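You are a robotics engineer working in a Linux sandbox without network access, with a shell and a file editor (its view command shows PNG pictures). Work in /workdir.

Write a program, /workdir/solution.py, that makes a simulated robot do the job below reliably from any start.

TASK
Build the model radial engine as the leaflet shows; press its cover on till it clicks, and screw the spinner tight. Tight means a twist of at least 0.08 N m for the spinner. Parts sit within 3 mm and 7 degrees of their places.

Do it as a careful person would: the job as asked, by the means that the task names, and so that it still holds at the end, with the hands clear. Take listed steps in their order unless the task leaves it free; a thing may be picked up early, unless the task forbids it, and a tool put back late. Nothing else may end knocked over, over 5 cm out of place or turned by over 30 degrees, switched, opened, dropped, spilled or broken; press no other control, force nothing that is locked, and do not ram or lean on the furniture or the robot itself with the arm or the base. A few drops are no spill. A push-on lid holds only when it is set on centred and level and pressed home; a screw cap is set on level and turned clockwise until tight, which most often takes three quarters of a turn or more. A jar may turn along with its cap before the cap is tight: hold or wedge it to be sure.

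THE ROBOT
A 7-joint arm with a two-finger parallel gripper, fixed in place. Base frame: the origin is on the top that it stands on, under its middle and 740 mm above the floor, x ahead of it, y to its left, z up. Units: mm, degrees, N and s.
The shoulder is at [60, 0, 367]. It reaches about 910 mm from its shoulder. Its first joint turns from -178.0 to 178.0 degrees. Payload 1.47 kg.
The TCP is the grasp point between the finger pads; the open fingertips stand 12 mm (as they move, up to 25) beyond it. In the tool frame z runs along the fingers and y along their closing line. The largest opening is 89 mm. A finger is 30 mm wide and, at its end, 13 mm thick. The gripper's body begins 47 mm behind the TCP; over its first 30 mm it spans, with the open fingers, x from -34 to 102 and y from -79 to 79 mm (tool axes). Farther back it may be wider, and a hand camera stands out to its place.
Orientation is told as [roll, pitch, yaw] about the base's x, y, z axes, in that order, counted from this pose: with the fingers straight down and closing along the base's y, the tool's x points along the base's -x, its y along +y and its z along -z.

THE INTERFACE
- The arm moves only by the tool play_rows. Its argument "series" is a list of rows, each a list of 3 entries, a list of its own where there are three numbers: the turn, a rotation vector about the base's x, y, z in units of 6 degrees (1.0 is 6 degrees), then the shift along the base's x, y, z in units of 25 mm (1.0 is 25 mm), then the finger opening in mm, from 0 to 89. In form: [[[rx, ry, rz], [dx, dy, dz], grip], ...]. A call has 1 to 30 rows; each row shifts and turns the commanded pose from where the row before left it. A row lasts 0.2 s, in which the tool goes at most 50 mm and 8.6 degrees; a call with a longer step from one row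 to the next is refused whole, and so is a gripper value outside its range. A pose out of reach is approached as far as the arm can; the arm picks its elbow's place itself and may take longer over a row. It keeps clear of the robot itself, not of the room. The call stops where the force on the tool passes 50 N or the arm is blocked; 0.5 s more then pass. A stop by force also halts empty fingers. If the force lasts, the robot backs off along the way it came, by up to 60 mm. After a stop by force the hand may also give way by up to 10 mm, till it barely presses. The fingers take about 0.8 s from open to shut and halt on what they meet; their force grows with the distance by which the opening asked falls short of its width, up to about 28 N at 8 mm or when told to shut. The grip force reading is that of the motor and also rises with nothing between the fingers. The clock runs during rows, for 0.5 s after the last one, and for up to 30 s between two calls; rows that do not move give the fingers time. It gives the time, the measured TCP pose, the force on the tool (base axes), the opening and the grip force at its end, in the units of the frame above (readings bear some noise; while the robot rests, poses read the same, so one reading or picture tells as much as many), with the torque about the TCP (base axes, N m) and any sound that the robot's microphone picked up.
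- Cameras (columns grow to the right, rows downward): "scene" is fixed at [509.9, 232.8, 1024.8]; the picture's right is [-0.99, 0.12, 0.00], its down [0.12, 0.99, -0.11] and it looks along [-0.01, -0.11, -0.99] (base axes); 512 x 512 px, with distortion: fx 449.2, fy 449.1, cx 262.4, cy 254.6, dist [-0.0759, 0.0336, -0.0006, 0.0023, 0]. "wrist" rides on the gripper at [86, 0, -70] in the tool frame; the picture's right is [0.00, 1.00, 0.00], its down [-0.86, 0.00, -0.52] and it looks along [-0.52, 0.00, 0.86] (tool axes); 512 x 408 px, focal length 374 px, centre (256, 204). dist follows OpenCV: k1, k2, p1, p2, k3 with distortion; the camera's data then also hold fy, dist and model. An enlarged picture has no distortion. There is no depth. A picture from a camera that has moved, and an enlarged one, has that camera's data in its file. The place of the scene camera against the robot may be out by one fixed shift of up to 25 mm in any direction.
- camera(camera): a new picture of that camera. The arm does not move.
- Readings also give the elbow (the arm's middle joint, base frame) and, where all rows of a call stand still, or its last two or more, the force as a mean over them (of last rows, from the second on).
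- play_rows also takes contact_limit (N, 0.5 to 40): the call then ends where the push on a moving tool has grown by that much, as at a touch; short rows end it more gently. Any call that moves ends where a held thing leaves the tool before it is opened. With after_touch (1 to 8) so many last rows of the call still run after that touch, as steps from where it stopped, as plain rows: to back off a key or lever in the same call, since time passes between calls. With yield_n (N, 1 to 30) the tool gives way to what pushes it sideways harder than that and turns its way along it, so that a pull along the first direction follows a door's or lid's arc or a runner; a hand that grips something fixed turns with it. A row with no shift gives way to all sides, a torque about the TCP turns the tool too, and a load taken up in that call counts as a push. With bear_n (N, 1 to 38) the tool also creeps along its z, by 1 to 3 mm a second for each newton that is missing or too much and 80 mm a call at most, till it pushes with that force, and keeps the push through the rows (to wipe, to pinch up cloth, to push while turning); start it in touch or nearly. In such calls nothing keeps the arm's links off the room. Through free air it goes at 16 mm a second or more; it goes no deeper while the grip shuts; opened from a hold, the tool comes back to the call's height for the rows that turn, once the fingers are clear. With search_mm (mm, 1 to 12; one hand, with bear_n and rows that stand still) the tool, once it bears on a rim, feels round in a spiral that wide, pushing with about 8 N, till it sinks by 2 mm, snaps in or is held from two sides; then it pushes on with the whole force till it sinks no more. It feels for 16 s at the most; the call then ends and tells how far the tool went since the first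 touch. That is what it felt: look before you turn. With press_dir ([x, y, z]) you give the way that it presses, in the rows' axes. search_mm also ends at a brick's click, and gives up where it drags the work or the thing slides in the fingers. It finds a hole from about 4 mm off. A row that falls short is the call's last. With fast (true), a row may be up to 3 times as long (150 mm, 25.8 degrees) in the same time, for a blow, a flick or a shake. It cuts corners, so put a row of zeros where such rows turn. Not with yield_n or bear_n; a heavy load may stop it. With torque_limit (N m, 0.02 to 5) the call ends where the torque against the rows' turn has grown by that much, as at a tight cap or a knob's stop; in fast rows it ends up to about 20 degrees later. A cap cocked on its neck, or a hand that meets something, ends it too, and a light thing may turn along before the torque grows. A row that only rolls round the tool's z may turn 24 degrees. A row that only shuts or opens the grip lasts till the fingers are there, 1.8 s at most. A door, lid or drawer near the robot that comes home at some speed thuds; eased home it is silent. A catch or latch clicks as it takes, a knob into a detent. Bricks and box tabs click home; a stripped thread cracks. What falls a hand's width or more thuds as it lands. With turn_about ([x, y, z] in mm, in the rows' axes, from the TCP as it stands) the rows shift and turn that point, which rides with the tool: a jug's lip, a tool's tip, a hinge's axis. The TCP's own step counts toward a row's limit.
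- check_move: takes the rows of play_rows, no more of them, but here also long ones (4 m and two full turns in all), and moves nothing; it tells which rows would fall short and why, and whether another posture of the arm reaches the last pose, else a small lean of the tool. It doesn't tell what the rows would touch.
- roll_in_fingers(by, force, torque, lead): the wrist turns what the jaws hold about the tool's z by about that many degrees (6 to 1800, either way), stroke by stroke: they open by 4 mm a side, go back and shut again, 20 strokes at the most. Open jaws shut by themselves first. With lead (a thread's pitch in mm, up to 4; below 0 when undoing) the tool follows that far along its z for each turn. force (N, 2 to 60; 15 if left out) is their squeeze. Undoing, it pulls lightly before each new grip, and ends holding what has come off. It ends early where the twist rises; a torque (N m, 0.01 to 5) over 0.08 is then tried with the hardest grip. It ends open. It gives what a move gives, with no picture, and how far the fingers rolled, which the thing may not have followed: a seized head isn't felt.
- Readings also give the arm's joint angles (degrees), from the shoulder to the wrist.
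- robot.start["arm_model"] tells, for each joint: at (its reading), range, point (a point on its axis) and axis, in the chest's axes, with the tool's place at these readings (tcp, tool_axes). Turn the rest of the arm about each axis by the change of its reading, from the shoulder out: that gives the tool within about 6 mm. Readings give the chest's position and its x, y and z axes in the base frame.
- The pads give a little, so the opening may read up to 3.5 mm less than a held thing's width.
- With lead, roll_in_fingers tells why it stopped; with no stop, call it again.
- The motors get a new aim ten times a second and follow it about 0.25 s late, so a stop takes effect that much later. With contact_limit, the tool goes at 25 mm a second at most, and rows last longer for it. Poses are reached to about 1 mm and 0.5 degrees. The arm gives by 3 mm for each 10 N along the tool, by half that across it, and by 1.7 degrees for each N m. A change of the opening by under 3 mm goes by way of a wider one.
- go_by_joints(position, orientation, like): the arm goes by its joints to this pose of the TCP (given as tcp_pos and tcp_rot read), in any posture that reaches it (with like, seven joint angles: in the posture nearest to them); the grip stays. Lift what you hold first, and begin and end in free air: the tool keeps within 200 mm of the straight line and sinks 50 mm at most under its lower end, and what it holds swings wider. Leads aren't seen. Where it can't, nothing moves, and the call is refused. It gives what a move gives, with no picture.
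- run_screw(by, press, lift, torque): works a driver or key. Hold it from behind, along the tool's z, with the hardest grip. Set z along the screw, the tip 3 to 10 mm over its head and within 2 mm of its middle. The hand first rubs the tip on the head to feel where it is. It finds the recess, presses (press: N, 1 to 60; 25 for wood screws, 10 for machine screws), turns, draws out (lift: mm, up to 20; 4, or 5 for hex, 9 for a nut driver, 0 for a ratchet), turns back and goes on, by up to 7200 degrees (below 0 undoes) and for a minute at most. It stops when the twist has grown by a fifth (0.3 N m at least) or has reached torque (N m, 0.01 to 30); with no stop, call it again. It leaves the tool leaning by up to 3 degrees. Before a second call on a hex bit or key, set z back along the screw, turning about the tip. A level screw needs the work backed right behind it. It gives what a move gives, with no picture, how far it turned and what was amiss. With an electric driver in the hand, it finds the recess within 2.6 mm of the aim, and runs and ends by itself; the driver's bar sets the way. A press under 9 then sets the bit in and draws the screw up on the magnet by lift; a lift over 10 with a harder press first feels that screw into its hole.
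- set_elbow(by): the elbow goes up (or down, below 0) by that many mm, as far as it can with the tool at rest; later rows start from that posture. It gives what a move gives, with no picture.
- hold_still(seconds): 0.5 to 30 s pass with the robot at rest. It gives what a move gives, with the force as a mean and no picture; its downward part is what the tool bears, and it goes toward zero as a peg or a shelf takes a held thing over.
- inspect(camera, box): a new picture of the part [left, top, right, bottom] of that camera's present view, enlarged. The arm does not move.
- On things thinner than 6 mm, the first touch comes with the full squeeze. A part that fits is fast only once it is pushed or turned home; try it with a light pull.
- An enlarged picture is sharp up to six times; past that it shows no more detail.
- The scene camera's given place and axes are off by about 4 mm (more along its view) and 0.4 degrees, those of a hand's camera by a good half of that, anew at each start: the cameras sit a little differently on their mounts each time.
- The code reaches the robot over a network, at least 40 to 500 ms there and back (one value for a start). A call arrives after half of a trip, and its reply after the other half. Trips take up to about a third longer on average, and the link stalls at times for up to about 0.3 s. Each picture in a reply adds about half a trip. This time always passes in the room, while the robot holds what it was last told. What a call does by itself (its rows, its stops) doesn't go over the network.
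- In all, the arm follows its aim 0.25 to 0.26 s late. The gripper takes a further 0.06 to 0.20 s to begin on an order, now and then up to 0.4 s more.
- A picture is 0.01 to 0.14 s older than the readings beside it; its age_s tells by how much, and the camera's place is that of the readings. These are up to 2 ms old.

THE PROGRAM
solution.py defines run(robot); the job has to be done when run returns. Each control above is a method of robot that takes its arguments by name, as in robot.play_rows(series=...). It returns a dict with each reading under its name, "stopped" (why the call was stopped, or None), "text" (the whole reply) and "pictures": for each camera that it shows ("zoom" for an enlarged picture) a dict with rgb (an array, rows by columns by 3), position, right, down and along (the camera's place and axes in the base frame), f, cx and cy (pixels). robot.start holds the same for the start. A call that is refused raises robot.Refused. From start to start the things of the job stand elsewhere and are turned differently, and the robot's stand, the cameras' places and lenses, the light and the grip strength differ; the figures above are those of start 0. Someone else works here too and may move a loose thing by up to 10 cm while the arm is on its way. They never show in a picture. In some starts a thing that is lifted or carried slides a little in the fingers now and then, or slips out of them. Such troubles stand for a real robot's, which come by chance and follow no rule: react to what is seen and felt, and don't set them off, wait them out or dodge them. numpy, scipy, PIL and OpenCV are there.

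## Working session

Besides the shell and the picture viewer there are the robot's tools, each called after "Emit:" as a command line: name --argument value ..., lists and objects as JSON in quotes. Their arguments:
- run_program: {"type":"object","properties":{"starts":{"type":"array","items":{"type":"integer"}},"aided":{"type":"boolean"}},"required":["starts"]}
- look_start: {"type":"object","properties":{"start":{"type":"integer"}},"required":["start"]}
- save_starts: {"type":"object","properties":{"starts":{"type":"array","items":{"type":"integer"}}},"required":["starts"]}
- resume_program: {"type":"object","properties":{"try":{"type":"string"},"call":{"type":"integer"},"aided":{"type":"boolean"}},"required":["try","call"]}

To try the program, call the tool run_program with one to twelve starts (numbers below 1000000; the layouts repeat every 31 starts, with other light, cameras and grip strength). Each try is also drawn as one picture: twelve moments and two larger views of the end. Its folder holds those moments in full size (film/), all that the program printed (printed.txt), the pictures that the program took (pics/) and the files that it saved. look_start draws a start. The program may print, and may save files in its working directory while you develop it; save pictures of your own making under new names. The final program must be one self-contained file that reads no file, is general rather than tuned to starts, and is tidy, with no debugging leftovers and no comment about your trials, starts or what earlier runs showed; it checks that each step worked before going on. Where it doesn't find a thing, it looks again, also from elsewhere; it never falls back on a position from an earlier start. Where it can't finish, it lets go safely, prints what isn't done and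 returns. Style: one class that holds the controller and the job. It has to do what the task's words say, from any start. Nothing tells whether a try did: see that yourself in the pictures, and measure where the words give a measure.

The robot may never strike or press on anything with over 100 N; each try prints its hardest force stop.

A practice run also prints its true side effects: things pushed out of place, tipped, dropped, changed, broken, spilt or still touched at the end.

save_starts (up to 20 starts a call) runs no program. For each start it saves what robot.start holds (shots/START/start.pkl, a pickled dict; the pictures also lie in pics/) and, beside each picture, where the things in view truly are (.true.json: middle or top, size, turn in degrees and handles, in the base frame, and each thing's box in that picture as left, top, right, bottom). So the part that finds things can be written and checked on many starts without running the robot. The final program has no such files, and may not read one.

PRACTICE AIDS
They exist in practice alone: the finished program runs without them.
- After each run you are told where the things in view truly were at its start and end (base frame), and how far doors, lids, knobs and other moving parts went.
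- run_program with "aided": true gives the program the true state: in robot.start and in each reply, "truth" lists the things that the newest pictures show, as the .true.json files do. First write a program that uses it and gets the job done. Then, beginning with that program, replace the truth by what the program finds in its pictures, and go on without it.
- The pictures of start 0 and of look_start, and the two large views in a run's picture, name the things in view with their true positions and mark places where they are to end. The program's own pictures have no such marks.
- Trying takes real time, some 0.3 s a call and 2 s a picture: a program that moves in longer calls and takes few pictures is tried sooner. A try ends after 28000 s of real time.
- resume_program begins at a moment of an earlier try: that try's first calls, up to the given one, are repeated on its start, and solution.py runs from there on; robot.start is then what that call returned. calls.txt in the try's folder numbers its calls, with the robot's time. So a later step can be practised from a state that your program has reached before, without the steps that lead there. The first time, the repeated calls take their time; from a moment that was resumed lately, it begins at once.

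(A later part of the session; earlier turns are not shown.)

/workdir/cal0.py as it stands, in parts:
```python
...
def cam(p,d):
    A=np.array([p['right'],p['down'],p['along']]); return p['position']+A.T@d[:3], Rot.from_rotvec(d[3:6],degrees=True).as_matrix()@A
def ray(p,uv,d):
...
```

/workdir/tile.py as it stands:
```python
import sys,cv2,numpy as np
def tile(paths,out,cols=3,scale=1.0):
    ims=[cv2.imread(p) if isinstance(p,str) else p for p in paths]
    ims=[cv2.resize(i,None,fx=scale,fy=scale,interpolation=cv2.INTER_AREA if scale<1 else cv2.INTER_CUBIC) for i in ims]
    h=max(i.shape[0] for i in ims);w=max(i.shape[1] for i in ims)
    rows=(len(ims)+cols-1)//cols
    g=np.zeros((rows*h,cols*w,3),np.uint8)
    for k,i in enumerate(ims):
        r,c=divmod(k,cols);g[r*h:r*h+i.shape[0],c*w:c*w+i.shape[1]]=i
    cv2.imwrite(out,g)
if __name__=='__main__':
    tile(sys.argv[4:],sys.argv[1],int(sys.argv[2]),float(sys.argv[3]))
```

View /tmp/a.png

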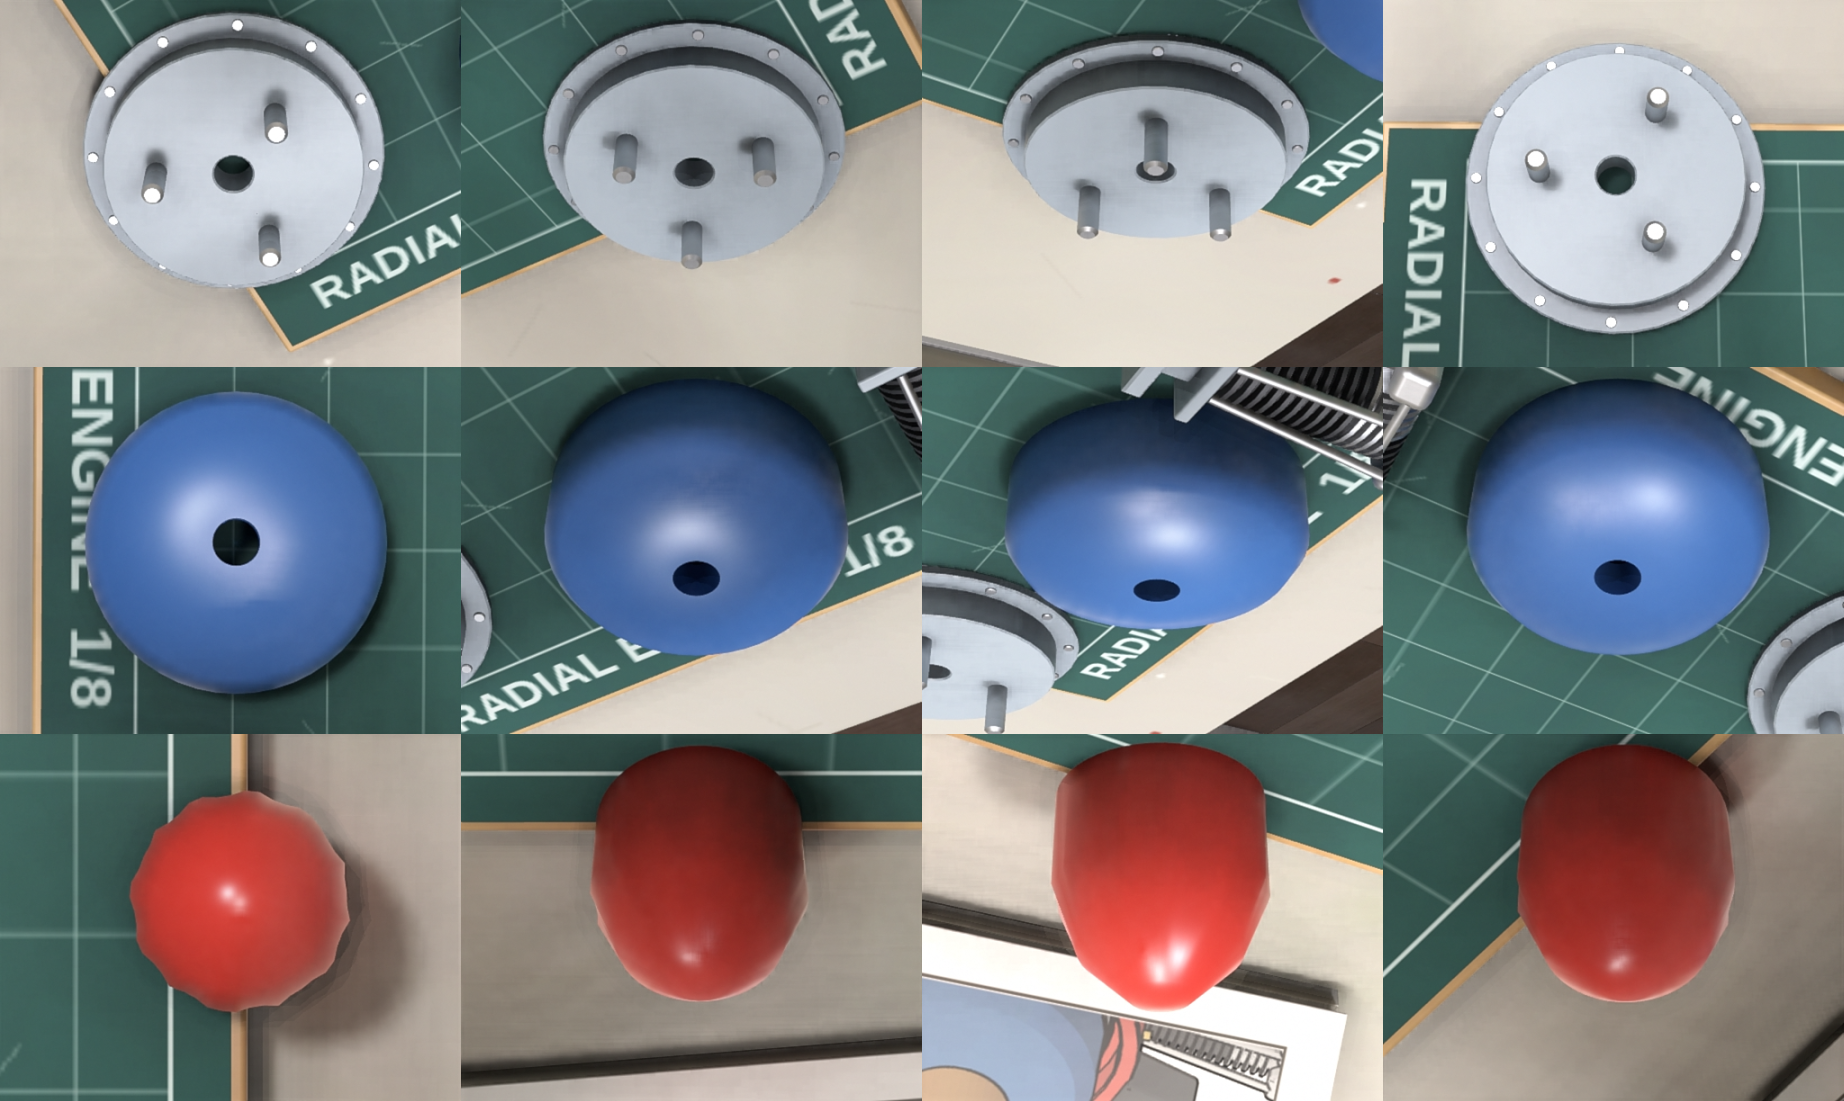

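View /tmp/b.png

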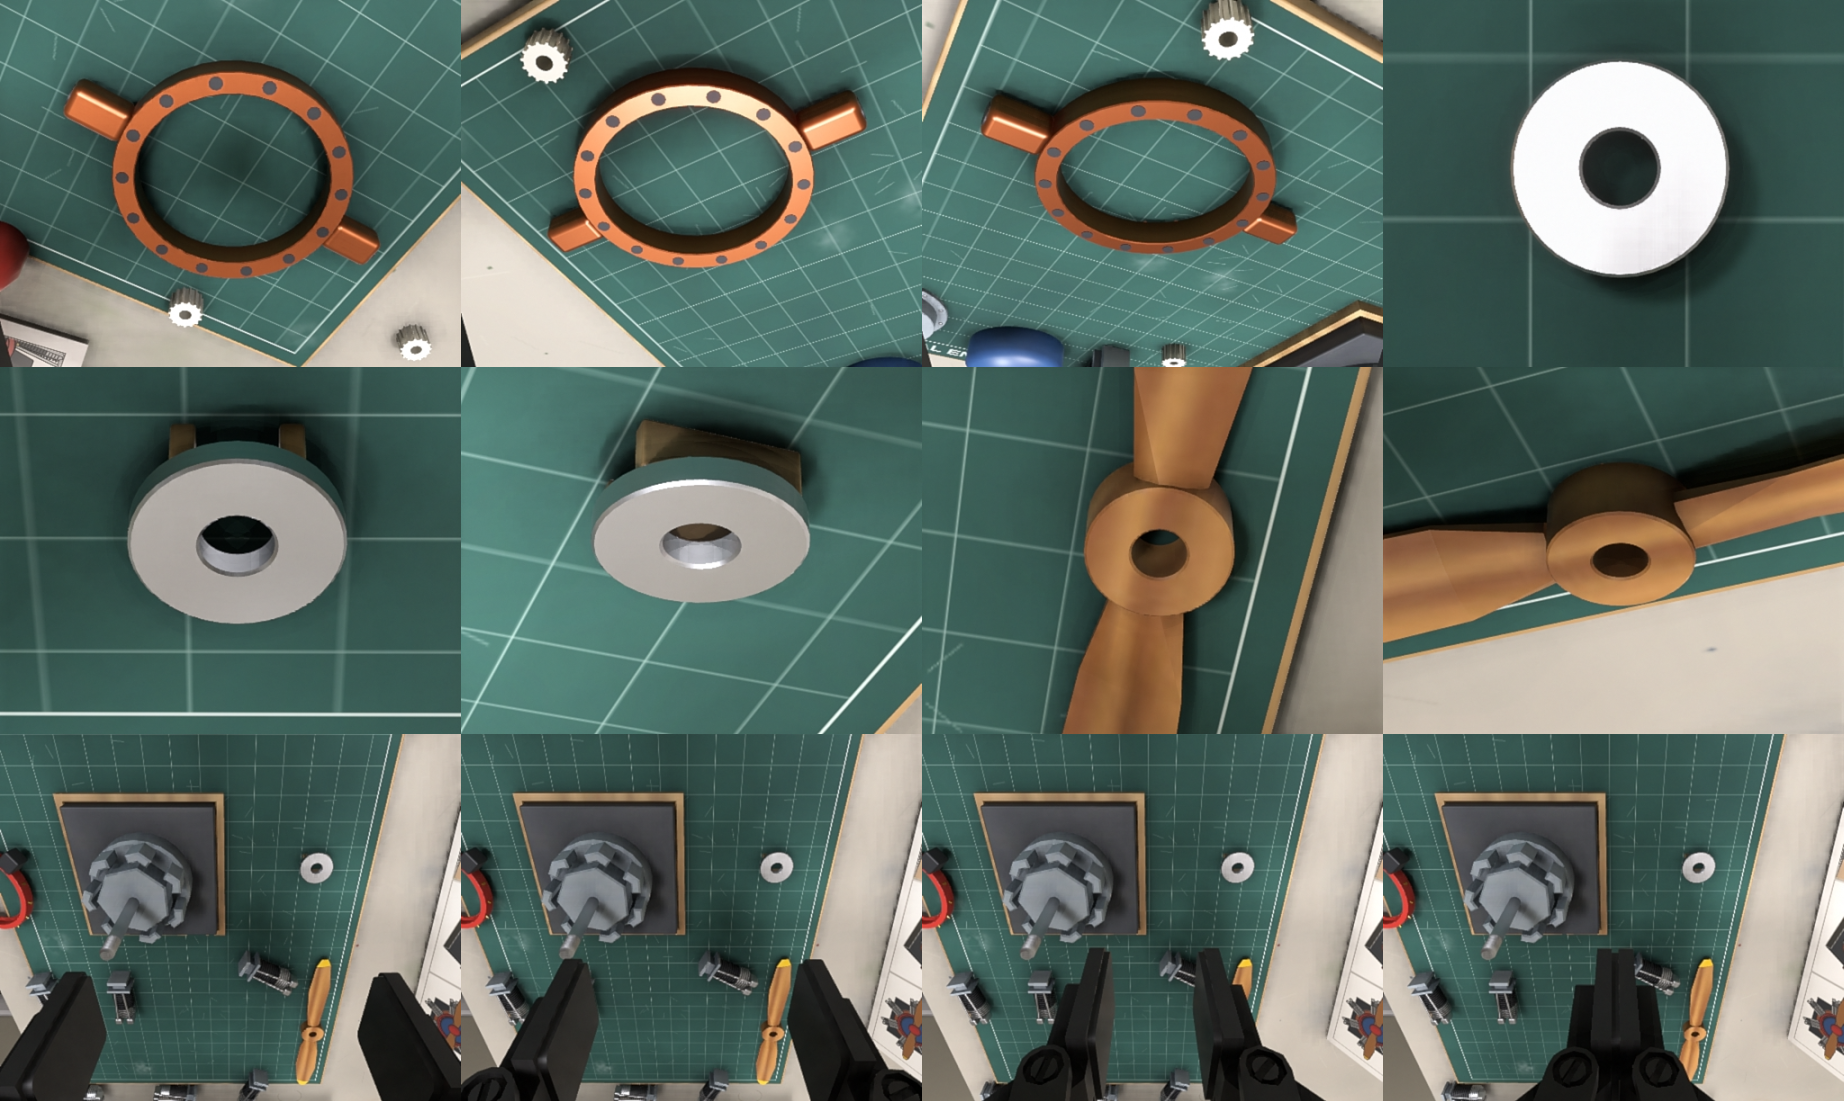

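```bash
cd /workdir; mkdir -p src; cat > src/a_geom.py <<'E'
import itertools
from types import SimpleNamespace as Record

import cv2
import numpy as np
from scipy import ndimage
from scipy.spatial import ConvexHull, cKDTree
from scipy.spatial.transform import Rotation

# ---------------------------------------------------------------- poses (4 x 4; mm, degrees)

X, Y, Z = np.eye(3)


def unit(v):
    v = np.asarray(v, float)
    return v / np.maximum(np.linalg.norm(v, axis=-1, keepdims=True), 1e-12)


def shift(x, y=None, z=None):
    pose = np.eye(4)
    pose[:3, 3] = x if y is None else (x, y, z)
    return pose


def turn(rotvec, about=(0, 0, 0)):
    pose = np.eye(4)
    pose[:3, :3] = Rotation.from_rotvec(np.asarray(rotvec, float), degrees=True).as_matrix()
    pose[:3, 3] = about - pose[:3, :3] @ about
    return pose


def inverse(pose):
    out = np.eye(4)
    out[:3, :3] = pose[:3, :3].T
    out[:3, 3] = -pose[:3, :3].T @ pose[:3, 3]
    return out


def apply(pose, points):
    return np.asarray(points, float) @ pose[:3, :3].T + pose[:3, 3]


def rotvec_between(a, b):
    """The turn, about the base axes, that takes pose a to pose b."""
    return Rotation.from_matrix(b[:3, :3] @ a[:3, :3].T).as_rotvec(degrees=True)


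def swing(a, b):
    """The least turn that takes direction a to direction b."""
    axis = np.cross(a, b)
    return unit(axis) * np.degrees(np.arctan2(np.linalg.norm(axis), np.dot(a, b)))


def angle(a, b):
    return float(np.degrees(np.arccos(np.clip(np.dot(unit(a), unit(b)), -1, 1))))


def wrap(degrees, period=360.0):
    return (degrees + period / 2) % period - period / 2


def heading(v):
    return float(np.degrees(np.arctan2(v[1], v[0])))


def level(degrees):
    return np.array([np.cos(np.radians(degrees)), np.sin(np.radians(degrees)), 0.0])


def distance(a, b):
    return float(np.linalg.norm(np.asarray(a, float) - b))


# ---------------------------------------------------------------- shapes


def convex(points):
    """A convex solid as (corners, outward triangles)."""
    points = np.asarray(points, float)
    hull = ConvexHull(points)
    faces = hull.simplices.copy()
    a, b, c = points[faces].transpose(1, 0, 2)
    inward = np.sum(np.cross(b - a, c - a) * hull.equations[:, :3], axis=1) < 0
    faces[inward] = faces[inward, ::-1]
    return points, faces


def block(xs, ys, zs, bevel=0.0):
    corners = np.array(list(itertools.product(xs, ys, zs)), float)
    if not bevel:
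        return convex(corners)
    inward = np.sign(corners.mean(0) - corners) * bevel
    return convex(np.vstack([corners + inward * (1 - axis) for axis in np.eye(3)]))


def lathe(profile, sides=48):
    """A solid turned about z; its profile of (radius, z) runs up the outside and down the inside."""
    profile = np.asarray(profile, float)
    ring = np.array([level(360 * k / sides) for k in range(sides)])
    points = np.vstack([ring * max(r, 1e-3) + Z * z for r, z in profile])
    i, k = np.meshgrid(np.arange(len(profile)), np.arange(sides), indexing="ij")
    a, b, c, d = (((i + di) % len(profile) * sides + (k + dk) % sides).ravel()
                  for di, dk in ((0, 0), (0, 1), (1, 1), (1, 0)))
    return points, np.vstack([np.c_[a, b, c], np.c_[a, c, d]])


def rod(start, end, radius, sides=16):
    start, end = np.asarray(start, float), np.asarray(end, float)
    ring = apply(turn(swing(Z, unit(end - start))), [level(360 * k / sides) * radius for k in range(sides)])
    return convex(np.vstack([ring + start, ring + end]))


def moved(pose, solid):
    return apply(pose, solid[0]), solid[1]


def shape(solids, spacing=2.0, crease=28.0):
    """Triangles of the solids, and sample points on their edges with the two faces' normals."""
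    triangles, points, tangents, normals = [], [], [], []
    for corners, faces in solids:
        tri = corners[faces]
        cross = np.cross(tri[:, 1] - tri[:, 0], tri[:, 2] - tri[:, 0])
        triangles.append(tri[np.linalg.norm(cross, axis=1) > 0.02])
        ends = np.sort(np.vstack([faces[:, [0, 1]], faces[:, [1, 2]], faces[:, [2, 0]]]), axis=1)
        order = np.lexsort(ends.T)
        pairs = unit(cross)[order % len(faces)].reshape(-1, 2, 3)
        for (a, b), pair in zip(corners[ends[order][::2]], pairs):
            length = distance(a, b)
            if length > 0.2 and pair[0] @ pair[1] < 0.9999:
                n = int(length / spacing + 0.83) or 1
                points += [a + (b - a) * (k + 0.5) / n for k in range(n)]
                tangents += [(b - a) / length] * n
                normals += [pair] * n
    normals = np.array(normals)
    sharp = np.sum(normals[:, 0] * normals[:, 1], axis=1) < np.cos(np.radians(crease))
    return Record(triangles=np.vstack(triangles), points=np.array(points), tangents=np.array(tangents),
                  normals=normals, sharp=sharp)


E
cat > src/c_vision.py <<'E'
# ---------------------------------------------------------------- fitting shapes to pictures


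def make_view(picture, error=np.zeros(6), hiding=None):
    """A picture with its camera; error is the camera's shift and turn on its mount, hiding the fingers."""
    axes = np.array([picture["right"], picture["down"], picture["along"]], float)
    u, _, vt = np.linalg.svd(axes)
    axes = u @ vt
    tone = np.sqrt(np.asarray(picture["rgb"], np.float32) + 8) * 16
    return Record(picture=picture, rgb=np.asarray(picture["rgb"], np.uint8), hiding=hiding,
                  tone=cv2.GaussianBlur(tone, (0, 0), 0.8), f=float(picture["f"]),
                  centre=np.array([picture["cx"], picture["cy"]], float) - 0.5,
                  eye=picture["position"] + error[:3] @ axes, axes=turn(error[3:])[:3, :3] @ axes)


def project(view, points):
    local = (points - view.eye) @ view.axes.T
    return local[..., :2] / np.maximum(local[..., 2:], 1.0) * view.f + view.centre


def pixels(image, uv):
    uv = np.asarray(uv, np.float32)
    return cv2.remap(image, uv[..., 0], uv[..., 1], cv2.INTER_LINEAR, borderMode=cv2.BORDER_REPLICATE)


def hidden(eye, points, triangles, slack=0.4):
    """Which points lie behind one of the triangles, seen from eye."""
    a, b, c = (triangles - eye).transpose(1, 0, 2)
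    normal = np.cross(b - a, c - a)
    depth = np.sum(normal * a, axis=1)
    front = depth < 0
    a, b, c = a[front], b[front], c[front]
    rays = (points - eye).astype(np.float32)
    hit = rays @ np.cross(a, b).T.astype(np.float32) <= 0
    hit &= rays @ np.cross(b, c).T.astype(np.float32) <= 0
    hit &= rays @ np.cross(c, a).T.astype(np.float32) <= 0
    i, j = np.nonzero(hit)
    facing = np.minimum(np.sum(rays[i] * normal[front][j], axis=1), -1e-9)
    ahead = (1 - depth[front][j] / facing) * np.linalg.norm(rays[i], axis=1) > slack
    return np.bincount(i[ahead], minlength=len(points)) > 0


def outline(model, eye, exact=True):
    """Indices of the edge samples that show from eye, which is given in the model's frame."""
    facing = np.einsum("nij,nj->ni", model.normals, unit(eye - model.points))
    rim = facing[:, 0] * facing[:, 1] < 0
    index = np.nonzero(np.where(model.sharp, facing.max(1) > 0.03, rim))[0]
    return index[~hidden(eye, model.points[index], model.triangles)] if exact else index


def find_edges(model, pose, view, reach):
    """For each edge sample in sight: the steps of colour within reach (mm) across its edge."""
    index = outline(model, apply(inverse(pose), view.eye))
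    points = apply(pose, model.points[index])
    uv = project(view, points)
    along = project(view, points + 0.1 * model.tangents[index] @ pose[:3, :3].T) - uv
    scale = view.f / distance(pose[:3, 3], view.eye)
    keep = np.all((uv > 3) & (uv < np.array(view.rgb.shape[1::-1]) - 4), axis=1)
    keep &= np.linalg.norm(along, axis=1) > 0.02 * scale
    if view.hiding is not None and keep.any():
        keep &= ~hidden(view.eye, points, view.hiding)
    if keep.sum() < 5:
        return None
    index, uv, along = index[keep], uv[keep], unit(along[keep])
    across = along[:, ::-1] * (1, -1)
    steps = np.arange(-np.ceil(reach * scale) - 3, np.ceil(reach * scale) + 4)
    line = uv[:, None] + steps[:, None] * across[:, None]
    strip = np.array([pixels(view.tone, line + k * along[:, None]) for k in (-2, 0, 2)])
    slope = np.linalg.norm(strip.mean(0)[:, 2:] - strip.mean(0)[:, :-2], axis=2) / 2
    skew = np.linalg.norm(strip[2] - strip[0], axis=2)[:, 1:-1] / 4
    left, mid, right = slope[:, :-2], slope[:, 1:-1], slope[:, 2:]
    strength = mid ** 2 / (mid ** 2 + 36 + 12 * skew[:, 1:-1] ** 2) * ((mid > left) & (mid >= right))
    offsets = steps[2:-2] + np.clip((left - right) / np.minimum(2 * (left + right - 2 * mid), -1e-6), -0.5, 0.5)
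    best = np.argsort(-strength, axis=1)[:, :8]
    return Record(points=model.points[index], uv=uv, across=across, scale=scale,
                  offsets=np.take_along_axis(offsets, best, 1), strength=np.take_along_axis(strength, best, 1))


def edge_terms(edges, pose, view, sigma):
    """Misses (mm), weights, world points and the misses' gradients for one view's edges."""
    points = apply(pose, edges.points)
    now = np.sum((project(view, points) - edges.uv) * edges.across, axis=1)
    gaps = (edges.offsets - now[:, None]) / edges.scale
    sigma = max(sigma, 0.7 / edges.scale)
    pull = edges.strength * np.exp(-0.5 * (gaps / sigma) ** 2)
    miss = np.sum(pull ** 2 * gaps, axis=1) / (np.sum(pull ** 2, axis=1) + 1e-12)
    local = (points - view.eye) @ view.axes.T
    gradient = np.c_[edges.across, -np.sum(edges.across * local[:, :2], axis=1) / local[:, 2]]
    gradient *= view.f / edges.scale / local[:, 2:]
    return miss, pull.max(1), points, gradient @ view.axes


def nudged(pose, step):
    return shift(step[:3]) @ turn(step[3:], pose[:3, 3]) @ pose


def fit(model, pose, views, sigmas=(1.2, 0.6, 0.3, 0.15), prior=None):
    """Pull a pose onto the pictures' edges. prior: (pose, 6 x 6 information). Gives pose and match (0 to 1)."""
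    match = 0.0
    for sigma in sigmas:
        seen = [(e, v) for v in views if (e := find_edges(model, pose, v, 3 * sigma)) is not None]
        if not seen:
            return pose, 0.0
        for _ in range(5):
            miss, weight, points, gradient = map(np.concatenate, zip(*[edge_terms(e, pose, v, sigma) for e, v in seen]))
            rows = np.c_[gradient, np.radians(np.cross(points - pose[:3, 3], gradient))]
            trust = weight / (4 * sigma) ** 2
            lhs, rhs = rows.T @ (rows * trust[:, None]) + np.diag([0.02] * 3 + [0.01] * 3), rows.T @ (trust * miss)
            if prior is not None:
                lhs += prior[1]
                rhs += prior[1] @ np.r_[prior[0][:3, 3] - pose[:3, 3], rotvec_between(pose, prior[0])]
            pose = nudged(pose, 1.3 * np.linalg.solve(lhs, rhs))
        match = float(weight.mean())
    return pose, match


def calibrate(model, pose, pictures, error, sigmas=(1.5, 0.8, 0.4, 0.2, 0.12)):
    """Fit an upright model at a known height together with the hand camera's mounting error."""
    free = [0, 1, 5, 6, 7, 8, 9, 10, 11]
    belief = np.r_[np.zeros(6), np.full(3, 1 / 3.0 ** 2), np.full(3, 1 / 0.25 ** 2)]
    for sigma in sigmas:
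        edges = [find_edges(model, pose, make_view(p, error), 3 * sigma) for p in pictures]
        for _ in range(5):
            lhs, rhs, weights = np.diag(belief + 1e-3), -belief * np.r_[np.zeros(6), error], []
            for seen, picture in zip(edges, pictures):
                if seen is None:
                    continue
                view = make_view(picture, error)
                miss, weight, points, gradient = edge_terms(seen, pose, view, sigma)
                rows = np.c_[gradient, np.radians(np.cross(points - pose[:3, 3], gradient)), -gradient @ view.axes.T,
                             np.radians(np.cross(points - view.eye, gradient)) @ view.axes.T]
                trust = weight / (6 * sigma) ** 2
                lhs += rows.T @ (rows * trust[:, None])
                rhs += rows.T @ (trust * miss)
                weights.append(weight)
            step = np.zeros(12)
            step[free] = 1.3 * np.linalg.solve(lhs[np.ix_(free, free)], rhs[free])
            pose, error = nudged(pose, step[:6]), error + step[6:]
    return pose, error, float(np.concatenate(weights).mean()) if weights else 0.0


E
cat > dev.py <<'E'
import glob,pickle,numpy as np,cv2,time
np.set_printoptions(precision=2,suppress=True,linewidth=150)
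for f in sorted(glob.glob('/workdir/src/[a-y]_*.py')): exec(compile(open(f).read(),f,'exec'))
from tile import tile
def draw(model,pose,view,col=(0,255,255),im=None,up=1):
    if im is None: im=cv2.resize(view.rgb[:,:,::-1],None,fx=up,fy=up,interpolation=cv2.INTER_CUBIC).copy()
    i=outline(model,apply(inverse(pose),view.eye)); P=apply(pose,model.points[i])
    if view.hiding is not None: P=P[~hidden(view.eye,P,view.hiding)]
    for u,v in (project(view,P)+.5)*up-.5: cv2.circle(im,(int(u*16),int(v*16)),12,col,-1,cv2.LINE_AA,4)
    return im
def ps(p): return f"{p[:3,3]} yaw {heading(p[:3,0]):.2f} tilt {angle(p[:3,2],Z):.2f}"
def fit_dims(make,dims,pose,pics,error,free_pose=range(6),free_cam=False,sigmas=(1.2,.8,.5,.3,.2,.12,.12),fixed=()):
    dims=dict(dims); names=[k for k in dims if k not in fixed]; d0=dict(dims); n=len(names)
    for sigma in sigmas:
      for rep in range(2):
        m=make(**dims); D=[]
        for k in names:
            m2=make(**{**dims,k:dims[k]+.002}); dist,j=cKDTree(np.c_[m2.points,np.abs(m2.tangents)]).query(np.c_[m.points,np.abs(m.tangents)]); D.append((m2.points[j]-m.points)/.002*(dist<.02)[:,None])
        D=np.array(D).reshape(n,len(m.points),3); tree=cKDTree(m.points)
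        E=[find_edges(m,pose,make_view(p,error),3*sigma) for p in pics]; I=[tree.query(e.points)[1] for e in E]; base=[e.points.copy() for e in E]
        dd=np.zeros(n)
        for it in range(4):
            lhs=np.diag(np.r_[np.full(6,.01),np.full(3,.01),np.full(3,1),np.full(n,.3)]); rhs=np.zeros(12+n); W=[];M=[]
            for e,i,b,p in zip(E,I,base,pics):
                v=make_view(p,error); e.points=b+np.einsum('k,kij->ij',dd,D[:,i])
                miss,w,P,g=edge_terms(e,pose,v,sigma)
                rows=np.c_[g,np.radians(np.cross(P-pose[:3,3],g)),-g@v.axes.T,np.radians(np.cross(P-v.eye,g))@v.axes.T,np.einsum('kij,ij->ik',D[:,i],g@pose[:3,:3])]
                t=w/(4*sigma)**2; lhs+=rows.T@(rows*t[:,None]); rhs+=rows.T@(t*miss); W.append(w); M.append(miss)
            fr=list(free_pose)+(list(range(6,12)) if free_cam else [])+list(range(12,12+n))
            s=np.zeros(12+n); s[fr]=np.linalg.solve(lhs[np.ix_(fr,fr)],rhs[fr])
            pose=nudged(pose,s[:6]); error=error+s[6:12]; dd+=s[12:]
        for k,x in zip(names,dd): dims[k]+=x
    print(ps(pose),'err',error,'match',np.array([w.mean() for w in W]),'rms',np.sqrt(np.average(np.concatenate(M)**2,weights=np.concatenate(W))).round(3)); print({k:round(float(v),2) for k,v in dims.items()})
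    return dims,pose,error
E
cat > m1.py <<'E'
from dev import *
L=pickle.load(open('runs/007_start7/log.pkl','rb'))
def case(frame=55,fin=50.5,fz=5,pl=50,plz=12,br=35.5,bz=28,ca=22.5,cz=52,cb=1,pi=26.5,po=31,pz=54,pw=5.7,pb=1,sr=4,tz=112,tb=.8):
    t=np.tan(np.pi/7); S=[block((-pl,pl),(-pl,pl),(0,plz)),lathe([(0,plz),(br,plz),(br,bz),(0,bz)]),
      convex([apply(turn(Z*k*360/7),(a,a*t,z)) for k in range(7) for a,z in((ca,bz),(ca,cz-cb),(ca-cb,cz))]),
      lathe([(0,cz),(sr,cz),(sr,tz-tb),(sr-tb,tz),(0,tz)],24)]
    for k in range(7):
        for s in(1,-1):
            S.append(moved(turn(Z*k*360/7),convex([(x,s*y,z) for z,b in((bz,0),(pz-pb,0),(pz,pb)) for x,y in((pi+b,pw+b),(po,pw+b),(po,po*t),(pi+b,(pi+b)*t))])))
    for k in range(4):
        S.append(moved(turn(Z*90*k),convex([(x,s*x,z) for x in(fin,frame) for s in(1,-1) for z in(0,fz)])))
    S.append(block((-150,150),(-150,150),(-1,0)))
    return shape(S,2.5)
import inspect
dims={k:float(v.default) for k,v in inspect.signature(case).parameters.items()}
pics=[l['pic'] for l in L if l['tag']=='case']
err=np.array([0,1.5,0,0,0,0.])
pose=shift(470.1,69.2,10)@turn(Z*-90)
dims,pose,err=fit_dims(case,dims,pose,pics,err,free_pose=(0,1,5),free_cam=True,sigmas=(2.5,2,1.5,1,.7,.5,.3,.2,.12))
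m=case(**dims); tile([draw(m,pose,make_view(p,err)) for p in pics][:6],'/tmp/a.png',3)
E
time python3 m1.py
```

```text
[470.38  69.52  10.  ] yaw -90.00 tilt 0.00 err [-0.47  1.03  0.31  0.21  0.06  0.12] match [0.61 0.53 0.29 0.54 0.37 0.41 0.55 0.39 0.54] rms 0.157
{'frame': 54.7, 'fin': 54.71, 'fz': 16.02, 'pl': 54.71, 'plz': 16.02, 'br': 36.66, 'bz': 34.0, 'ca': 23.06, 'cz': 54.8, 'cb': -0.01, 'pi': 27.07, 'po': 33.09, 'pz': 54.79, 'pw': 6.4, 'pb': -0.01, 'sr': 3.94, 'tz': 116.08, 'tb': 0.92}
real	0m24.678s
user	0m30.974s
sys	0m0.909s
```

View /tmp/a.png

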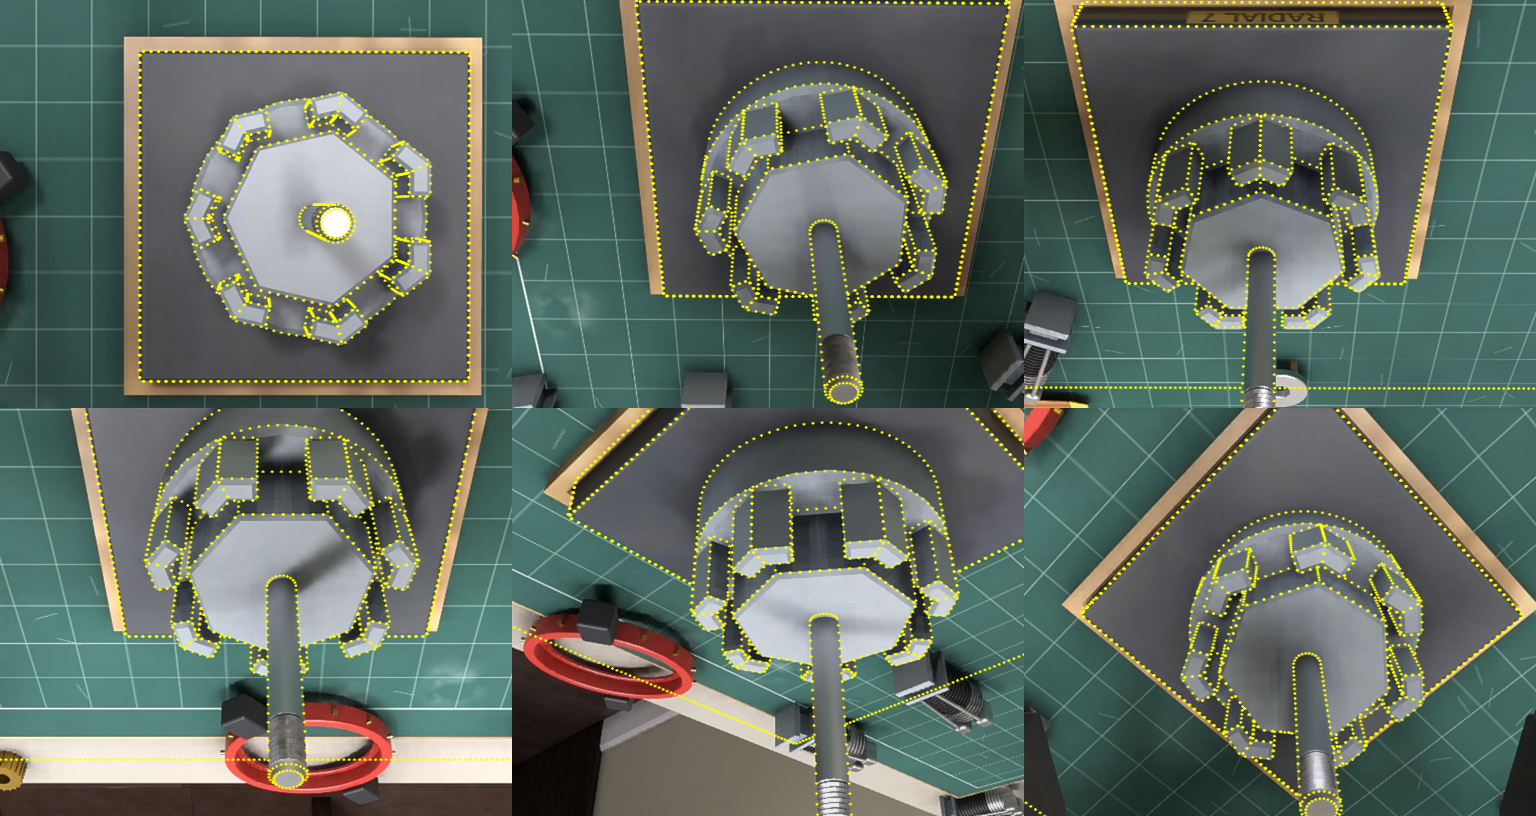

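```bash
cd /workdir; sed -i 's/def case(.*/def case(frame=61,fin=55.5,fz=5,pl=55,plz=16,br=36.5,bz=34,ca=23.3,cz=55,cb=1.2,ch=2,pi=27.2,po=33,pz=55,pw=6.4,pb=1.2,ph=2,sr=4,tz=116,tb=.9):/; s/(ca,cz-cb)/(ca,cz-ch)/; s/(pz-pb,0)/(pz-ph,0)/; s/sigmas=(2.5,2,1.5,1,.7,.5,.3,.2,.12)/sigmas=(.7,.5,.3,.2,.15,.1)/; s/^err=.*/err=np.array([-0.47,1.03,0.31,0.21,0.06,0.12])/; s/shift(470.1,69.2,10)/shift(470.38,69.52,10)/; s/block((-150,150),(-150,150),(-1,0))/block((-frame,frame),(-frame,frame),(-1,0))/' m1.py; cat >> m1.py <<'E'
tile([draw(m,pose,make_view(pics[i],err),up=2)[100:700,150:900] for i in (3,6)],'/tmp/a.png',2)
E
python3 m1.py
```

```text
[470.39  69.57  10.  ] yaw -89.99 tilt 0.00 err [-0.48  0.99  0.79  0.22  0.06  0.14] match [0.62 0.48 0.3  0.49 0.4  0.44 0.6  0.41 0.51] rms 0.156
{'frame': 61.5, 'fin': 56.32, 'fz': 6.58, 'pl': 54.59, 'plz': 16.11, 'br': 36.58, 'bz': 34.09, 'ca': 23.0, 'cz': 56.05, 'cb': 1.13, 'ch': 1.32, 'pi': 27.0, 'po': 32.93, 'pz': 55.73, 'pw': 6.38, 'pb': 1.18, 'ph': 0.99, 'sr': 3.95, 'tz': 115.9, 'tb': 0.95}
```

View /tmp/a.png

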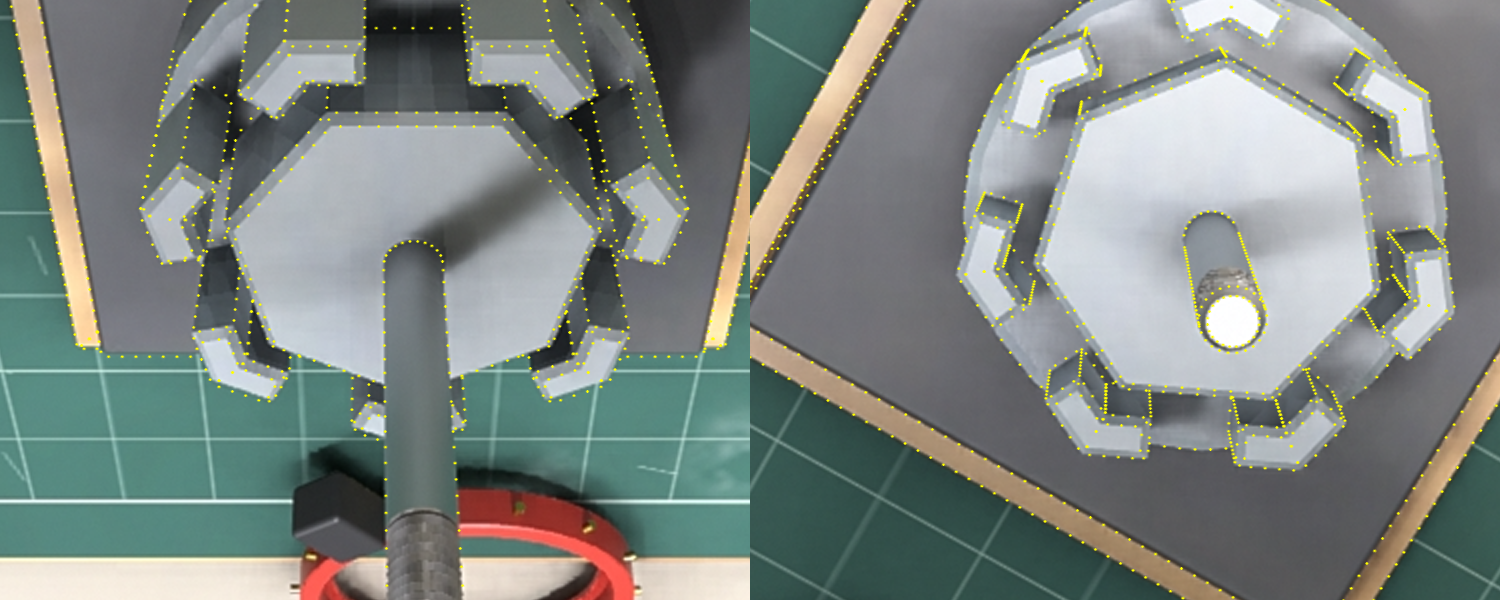

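```bash
cd /workdir; cat > m2.py <<'E'
from dev import *
import inspect,sys
L=pickle.load(open('runs/007_start7/log.pkl','rb'))
err=np.array([-0.48,0.99,0.79,0.22,0.06,0.14])
def cyl(ft=3.4,fw=9,fh=22,fb=1.0,nw=6,nz=21,nz0=1,x1=10.6,x2=13.2,w=11,h=22,br=9.8,bz=11,x3=46,r0=47,r1=55.2,ry0=1.8,ry1=9.6,rz0=9,rz1=22,rb=1.3,ra=4.3,rc=5.8,rz=21,rr=.75,x4=38):
    S=[convex([(x,s*y,z) for s in(1,-1) for z,b in((0,fb),(fb,0),(fh,0)) for x,y in((0,fw-b),(ft,fw-b))]),block((ft,x1),(-nw,nw),(nz0,nz)),block((x1,x2),(-w,w),(0,h)),
       rod((x2,0,bz),(x4,0,bz),br,32),rod((x4,0,bz),(x3,0,bz),br,32)]
    for s in(1,-1):
        S+=[block((r0,r1),(s*ry0,s*ry1),(rz0,rz1),rb),rod((x2,s*ra,rz),(r0,s*rc,rz),rr,8)]
    return shape(S,1.5)
def exh(ri=37.2,ro=46,h=12,l1=68,lw=6.5,lh=12,lz=0,lb=1.2):
    return shape([lathe([(ri,0),(ro,0),(ro,h),(ri,h)],64)]+[block((s*(ro-2),s*l1),(-lw,lw),(lz,lh),lb) for s in(1,-1)],2.5)
def ign(r1=29.4,r2=33,ro=38,h=9,h1=3,l0=37,l1=54,lw=6.5,lh=12,lz=0,lb=.6):
    return shape([lathe([(r1,0),(ro,0),(ro,h),(r2,h),(r2,h1),(r1,h1)],64)]+[block((s*l0,s*l1),(-lw,lw),(lz,lh),lb) for s in(1,-1)],2.5)
def cover(ri=4.5,ro=34,h1=3,r2=29,h=10,pr=17.5,pa=2.2,pz=21,pb=.6):
    return shape([lathe([(ri,0),(ro,0),(ro,h1),(r2,h1),(r2,h),(ri,h)],64)]+[moved(shift(level(90+120*k)*pr),lathe([(0,h),(pa,h),(pa,pz-pb),(pa-pb,pz),(0,pz)],16)) for k in range(3)],2)
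def housing(ri=4.5,ro=29,h1=12,r2=27.5,h2=16,r3=22,h3=19.5,r4=13,h4=22,h=23):
    return shape([lathe([(ri,0),(ro,0),(ro,h1),(r2,h2),(r3,h3),(r4,h4),(ri,h),],64)],2,40)
def spinner(r=12.7,r1=13,h1=14,r2=9.5,h2=22,r3=3,h3=28):
    return shape([lathe([(0,0),(r,0),(r1,h1),(r2,h2),(r3,h3),(0,h3+.1)],48)],1.5,60)
def hub(ri=4.5,ro=13,h=4):
    return shape([lathe([(ri,0),(ro,0),(ro,h),(ri,h)],48)],1.5)
def sg(ri=2.6,ro=6.8,h=10):
    return shape([lathe([(ri,0),(ro,0),(ro,h),(ri,h)],48)],1.5)
def lg(ri=4.5,ro=9.4,h=10):
    return shape([lathe([(ri,0),(ro,0),(ro,h),(ri,h)],48)],1.5)
def prop(ri=4.5,ro=12,h=11,w0=6,w1=10,w2=11.5,w3=7,w4=2.5,x1=40,x2=62,x3=91,x4=100,t0=4.5,t1=4,t2=3,t3=1.5,t4=.5,z=5.5):
    S=[lathe([(ri,0),(ro,0),(ro,h),(ri,h)],48)]
    st=[(10,w0,t0),(x1,w1,t1),(x2,w2,t2),(x3,w3,t3),(x4,w4,t4)]
    for k in(0,180):
        for a,b in zip(st,st[1:]):
            S.append(moved(turn(Z*k),convex([(x,s*w,z+SG*s*t+e) for x,w,t in(a,b) for s in(1,-1) for e in(-.2,.2)])))
    return shape(S,2.5)
SG=1
P=dict(cyl=shift(361.5,112,10)@turn(Z*180),exh=shift(682,-31,10)@turn(Z*179),ign=shift(454,209,15)@turn(X*-12)@turn(Z*-51)@shift(0,0,-6),cover=shift(754,148,10)@turn(Z*-2),housing=shift(670,163,10),spinner=shift(613,-114,10),hub=shift(476,-65,17),sg=shift(584,114,10),lg=shift(602,235,0),prop=shift(280,-87,10))
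ims=[]
for n in sys.argv[1:]:
    f=globals()[n]; dims={k:float(v.default) for k,v in inspect.signature(f).parameters.items()}
    pics=[l['pic'] for l in L if l['tag'] in(n,n+'hub')]
    print(n)
    dims,pose,_=fit_dims(f,dims,P[n],pics,err,free_pose=range(6) if n=='ign' else (0,1,5),sigmas=(1,.6,.4,.25,.15,.1))
    m=f(**dims); ims+=[draw(m,pose,make_view(p,err)) for p in pics][:3]
tile(ims,'/tmp/a.png',3)
E
python3 m2.py cyl ign prop
```

```text
cyl
[362.07 111.16  10.  ] yaw -179.99 tilt 0.00 err [-0.48  0.99  0.79  0.22  0.06  0.14] match [0.64 0.25 0.33 0.43 0.38] rms 0.089
{'ft': 3.26, 'fw': 9.24, 'fh': 19.16, 'fb': 1.59, 'nw': 7.71, 'nz': 19.18, 'nz0': 3.65, 'x1': 10.2, 'x2': 12.57, 'w': 11.22, 'h': 19.31, 'br': 9.87, 'bz': 10.11, 'x3': 44.72, 'r0': 47.98, 'r1': 54.56, 'ry0': 3.08, 'ry1': 8.34, 'rz0': 10.21, 'rz1': 21.34, 'rb': 0.01, 'ra': 3.95, 'rc': 6.05, 'rz': 20.8, 'rr': -0.0, 'x4': 38.07}
ign
[454.31 207.48   9.95] yaw -51.40 tilt 11.79 err [-0.48  0.99  0.79  0.22  0.06  0.14] match [0.62 0.44 0.51 0.51] rms 0.143
{'r1': 30.49, 'r2': 33.63, 'ro': 38.0, 'h': 8.2, 'h1': 1.07, 'l0': 38.66, 'l1': 53.0, 'lw': 5.23, 'lh': 10.49, 'lz': 0.51, 'lb': -0.76}
prop
[280.42 -87.58  10.  ] yaw 0.04 tilt 0.00 err [-0.48  0.99  0.79  0.22  0.06  0.14] match [0.64 0.57 0.64 0.48 0.14] rms 0.135
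{'ri': 4.37, 'ro': 11.91, 'h': 10.85, 'w0': 5.88, 'w1': 9.2, 'w2': 11.22, 'w3': 7.16, 'w4': 3.04, 'x1': 30.17, 'x2': 62.01, 'x3': 92.26, 'x4': 100.32, 't0': -0.31, 't1': 2.91, 't2': 2.54, 't3': 1.12, 't4': 0.47, 'z': 5.81}
```

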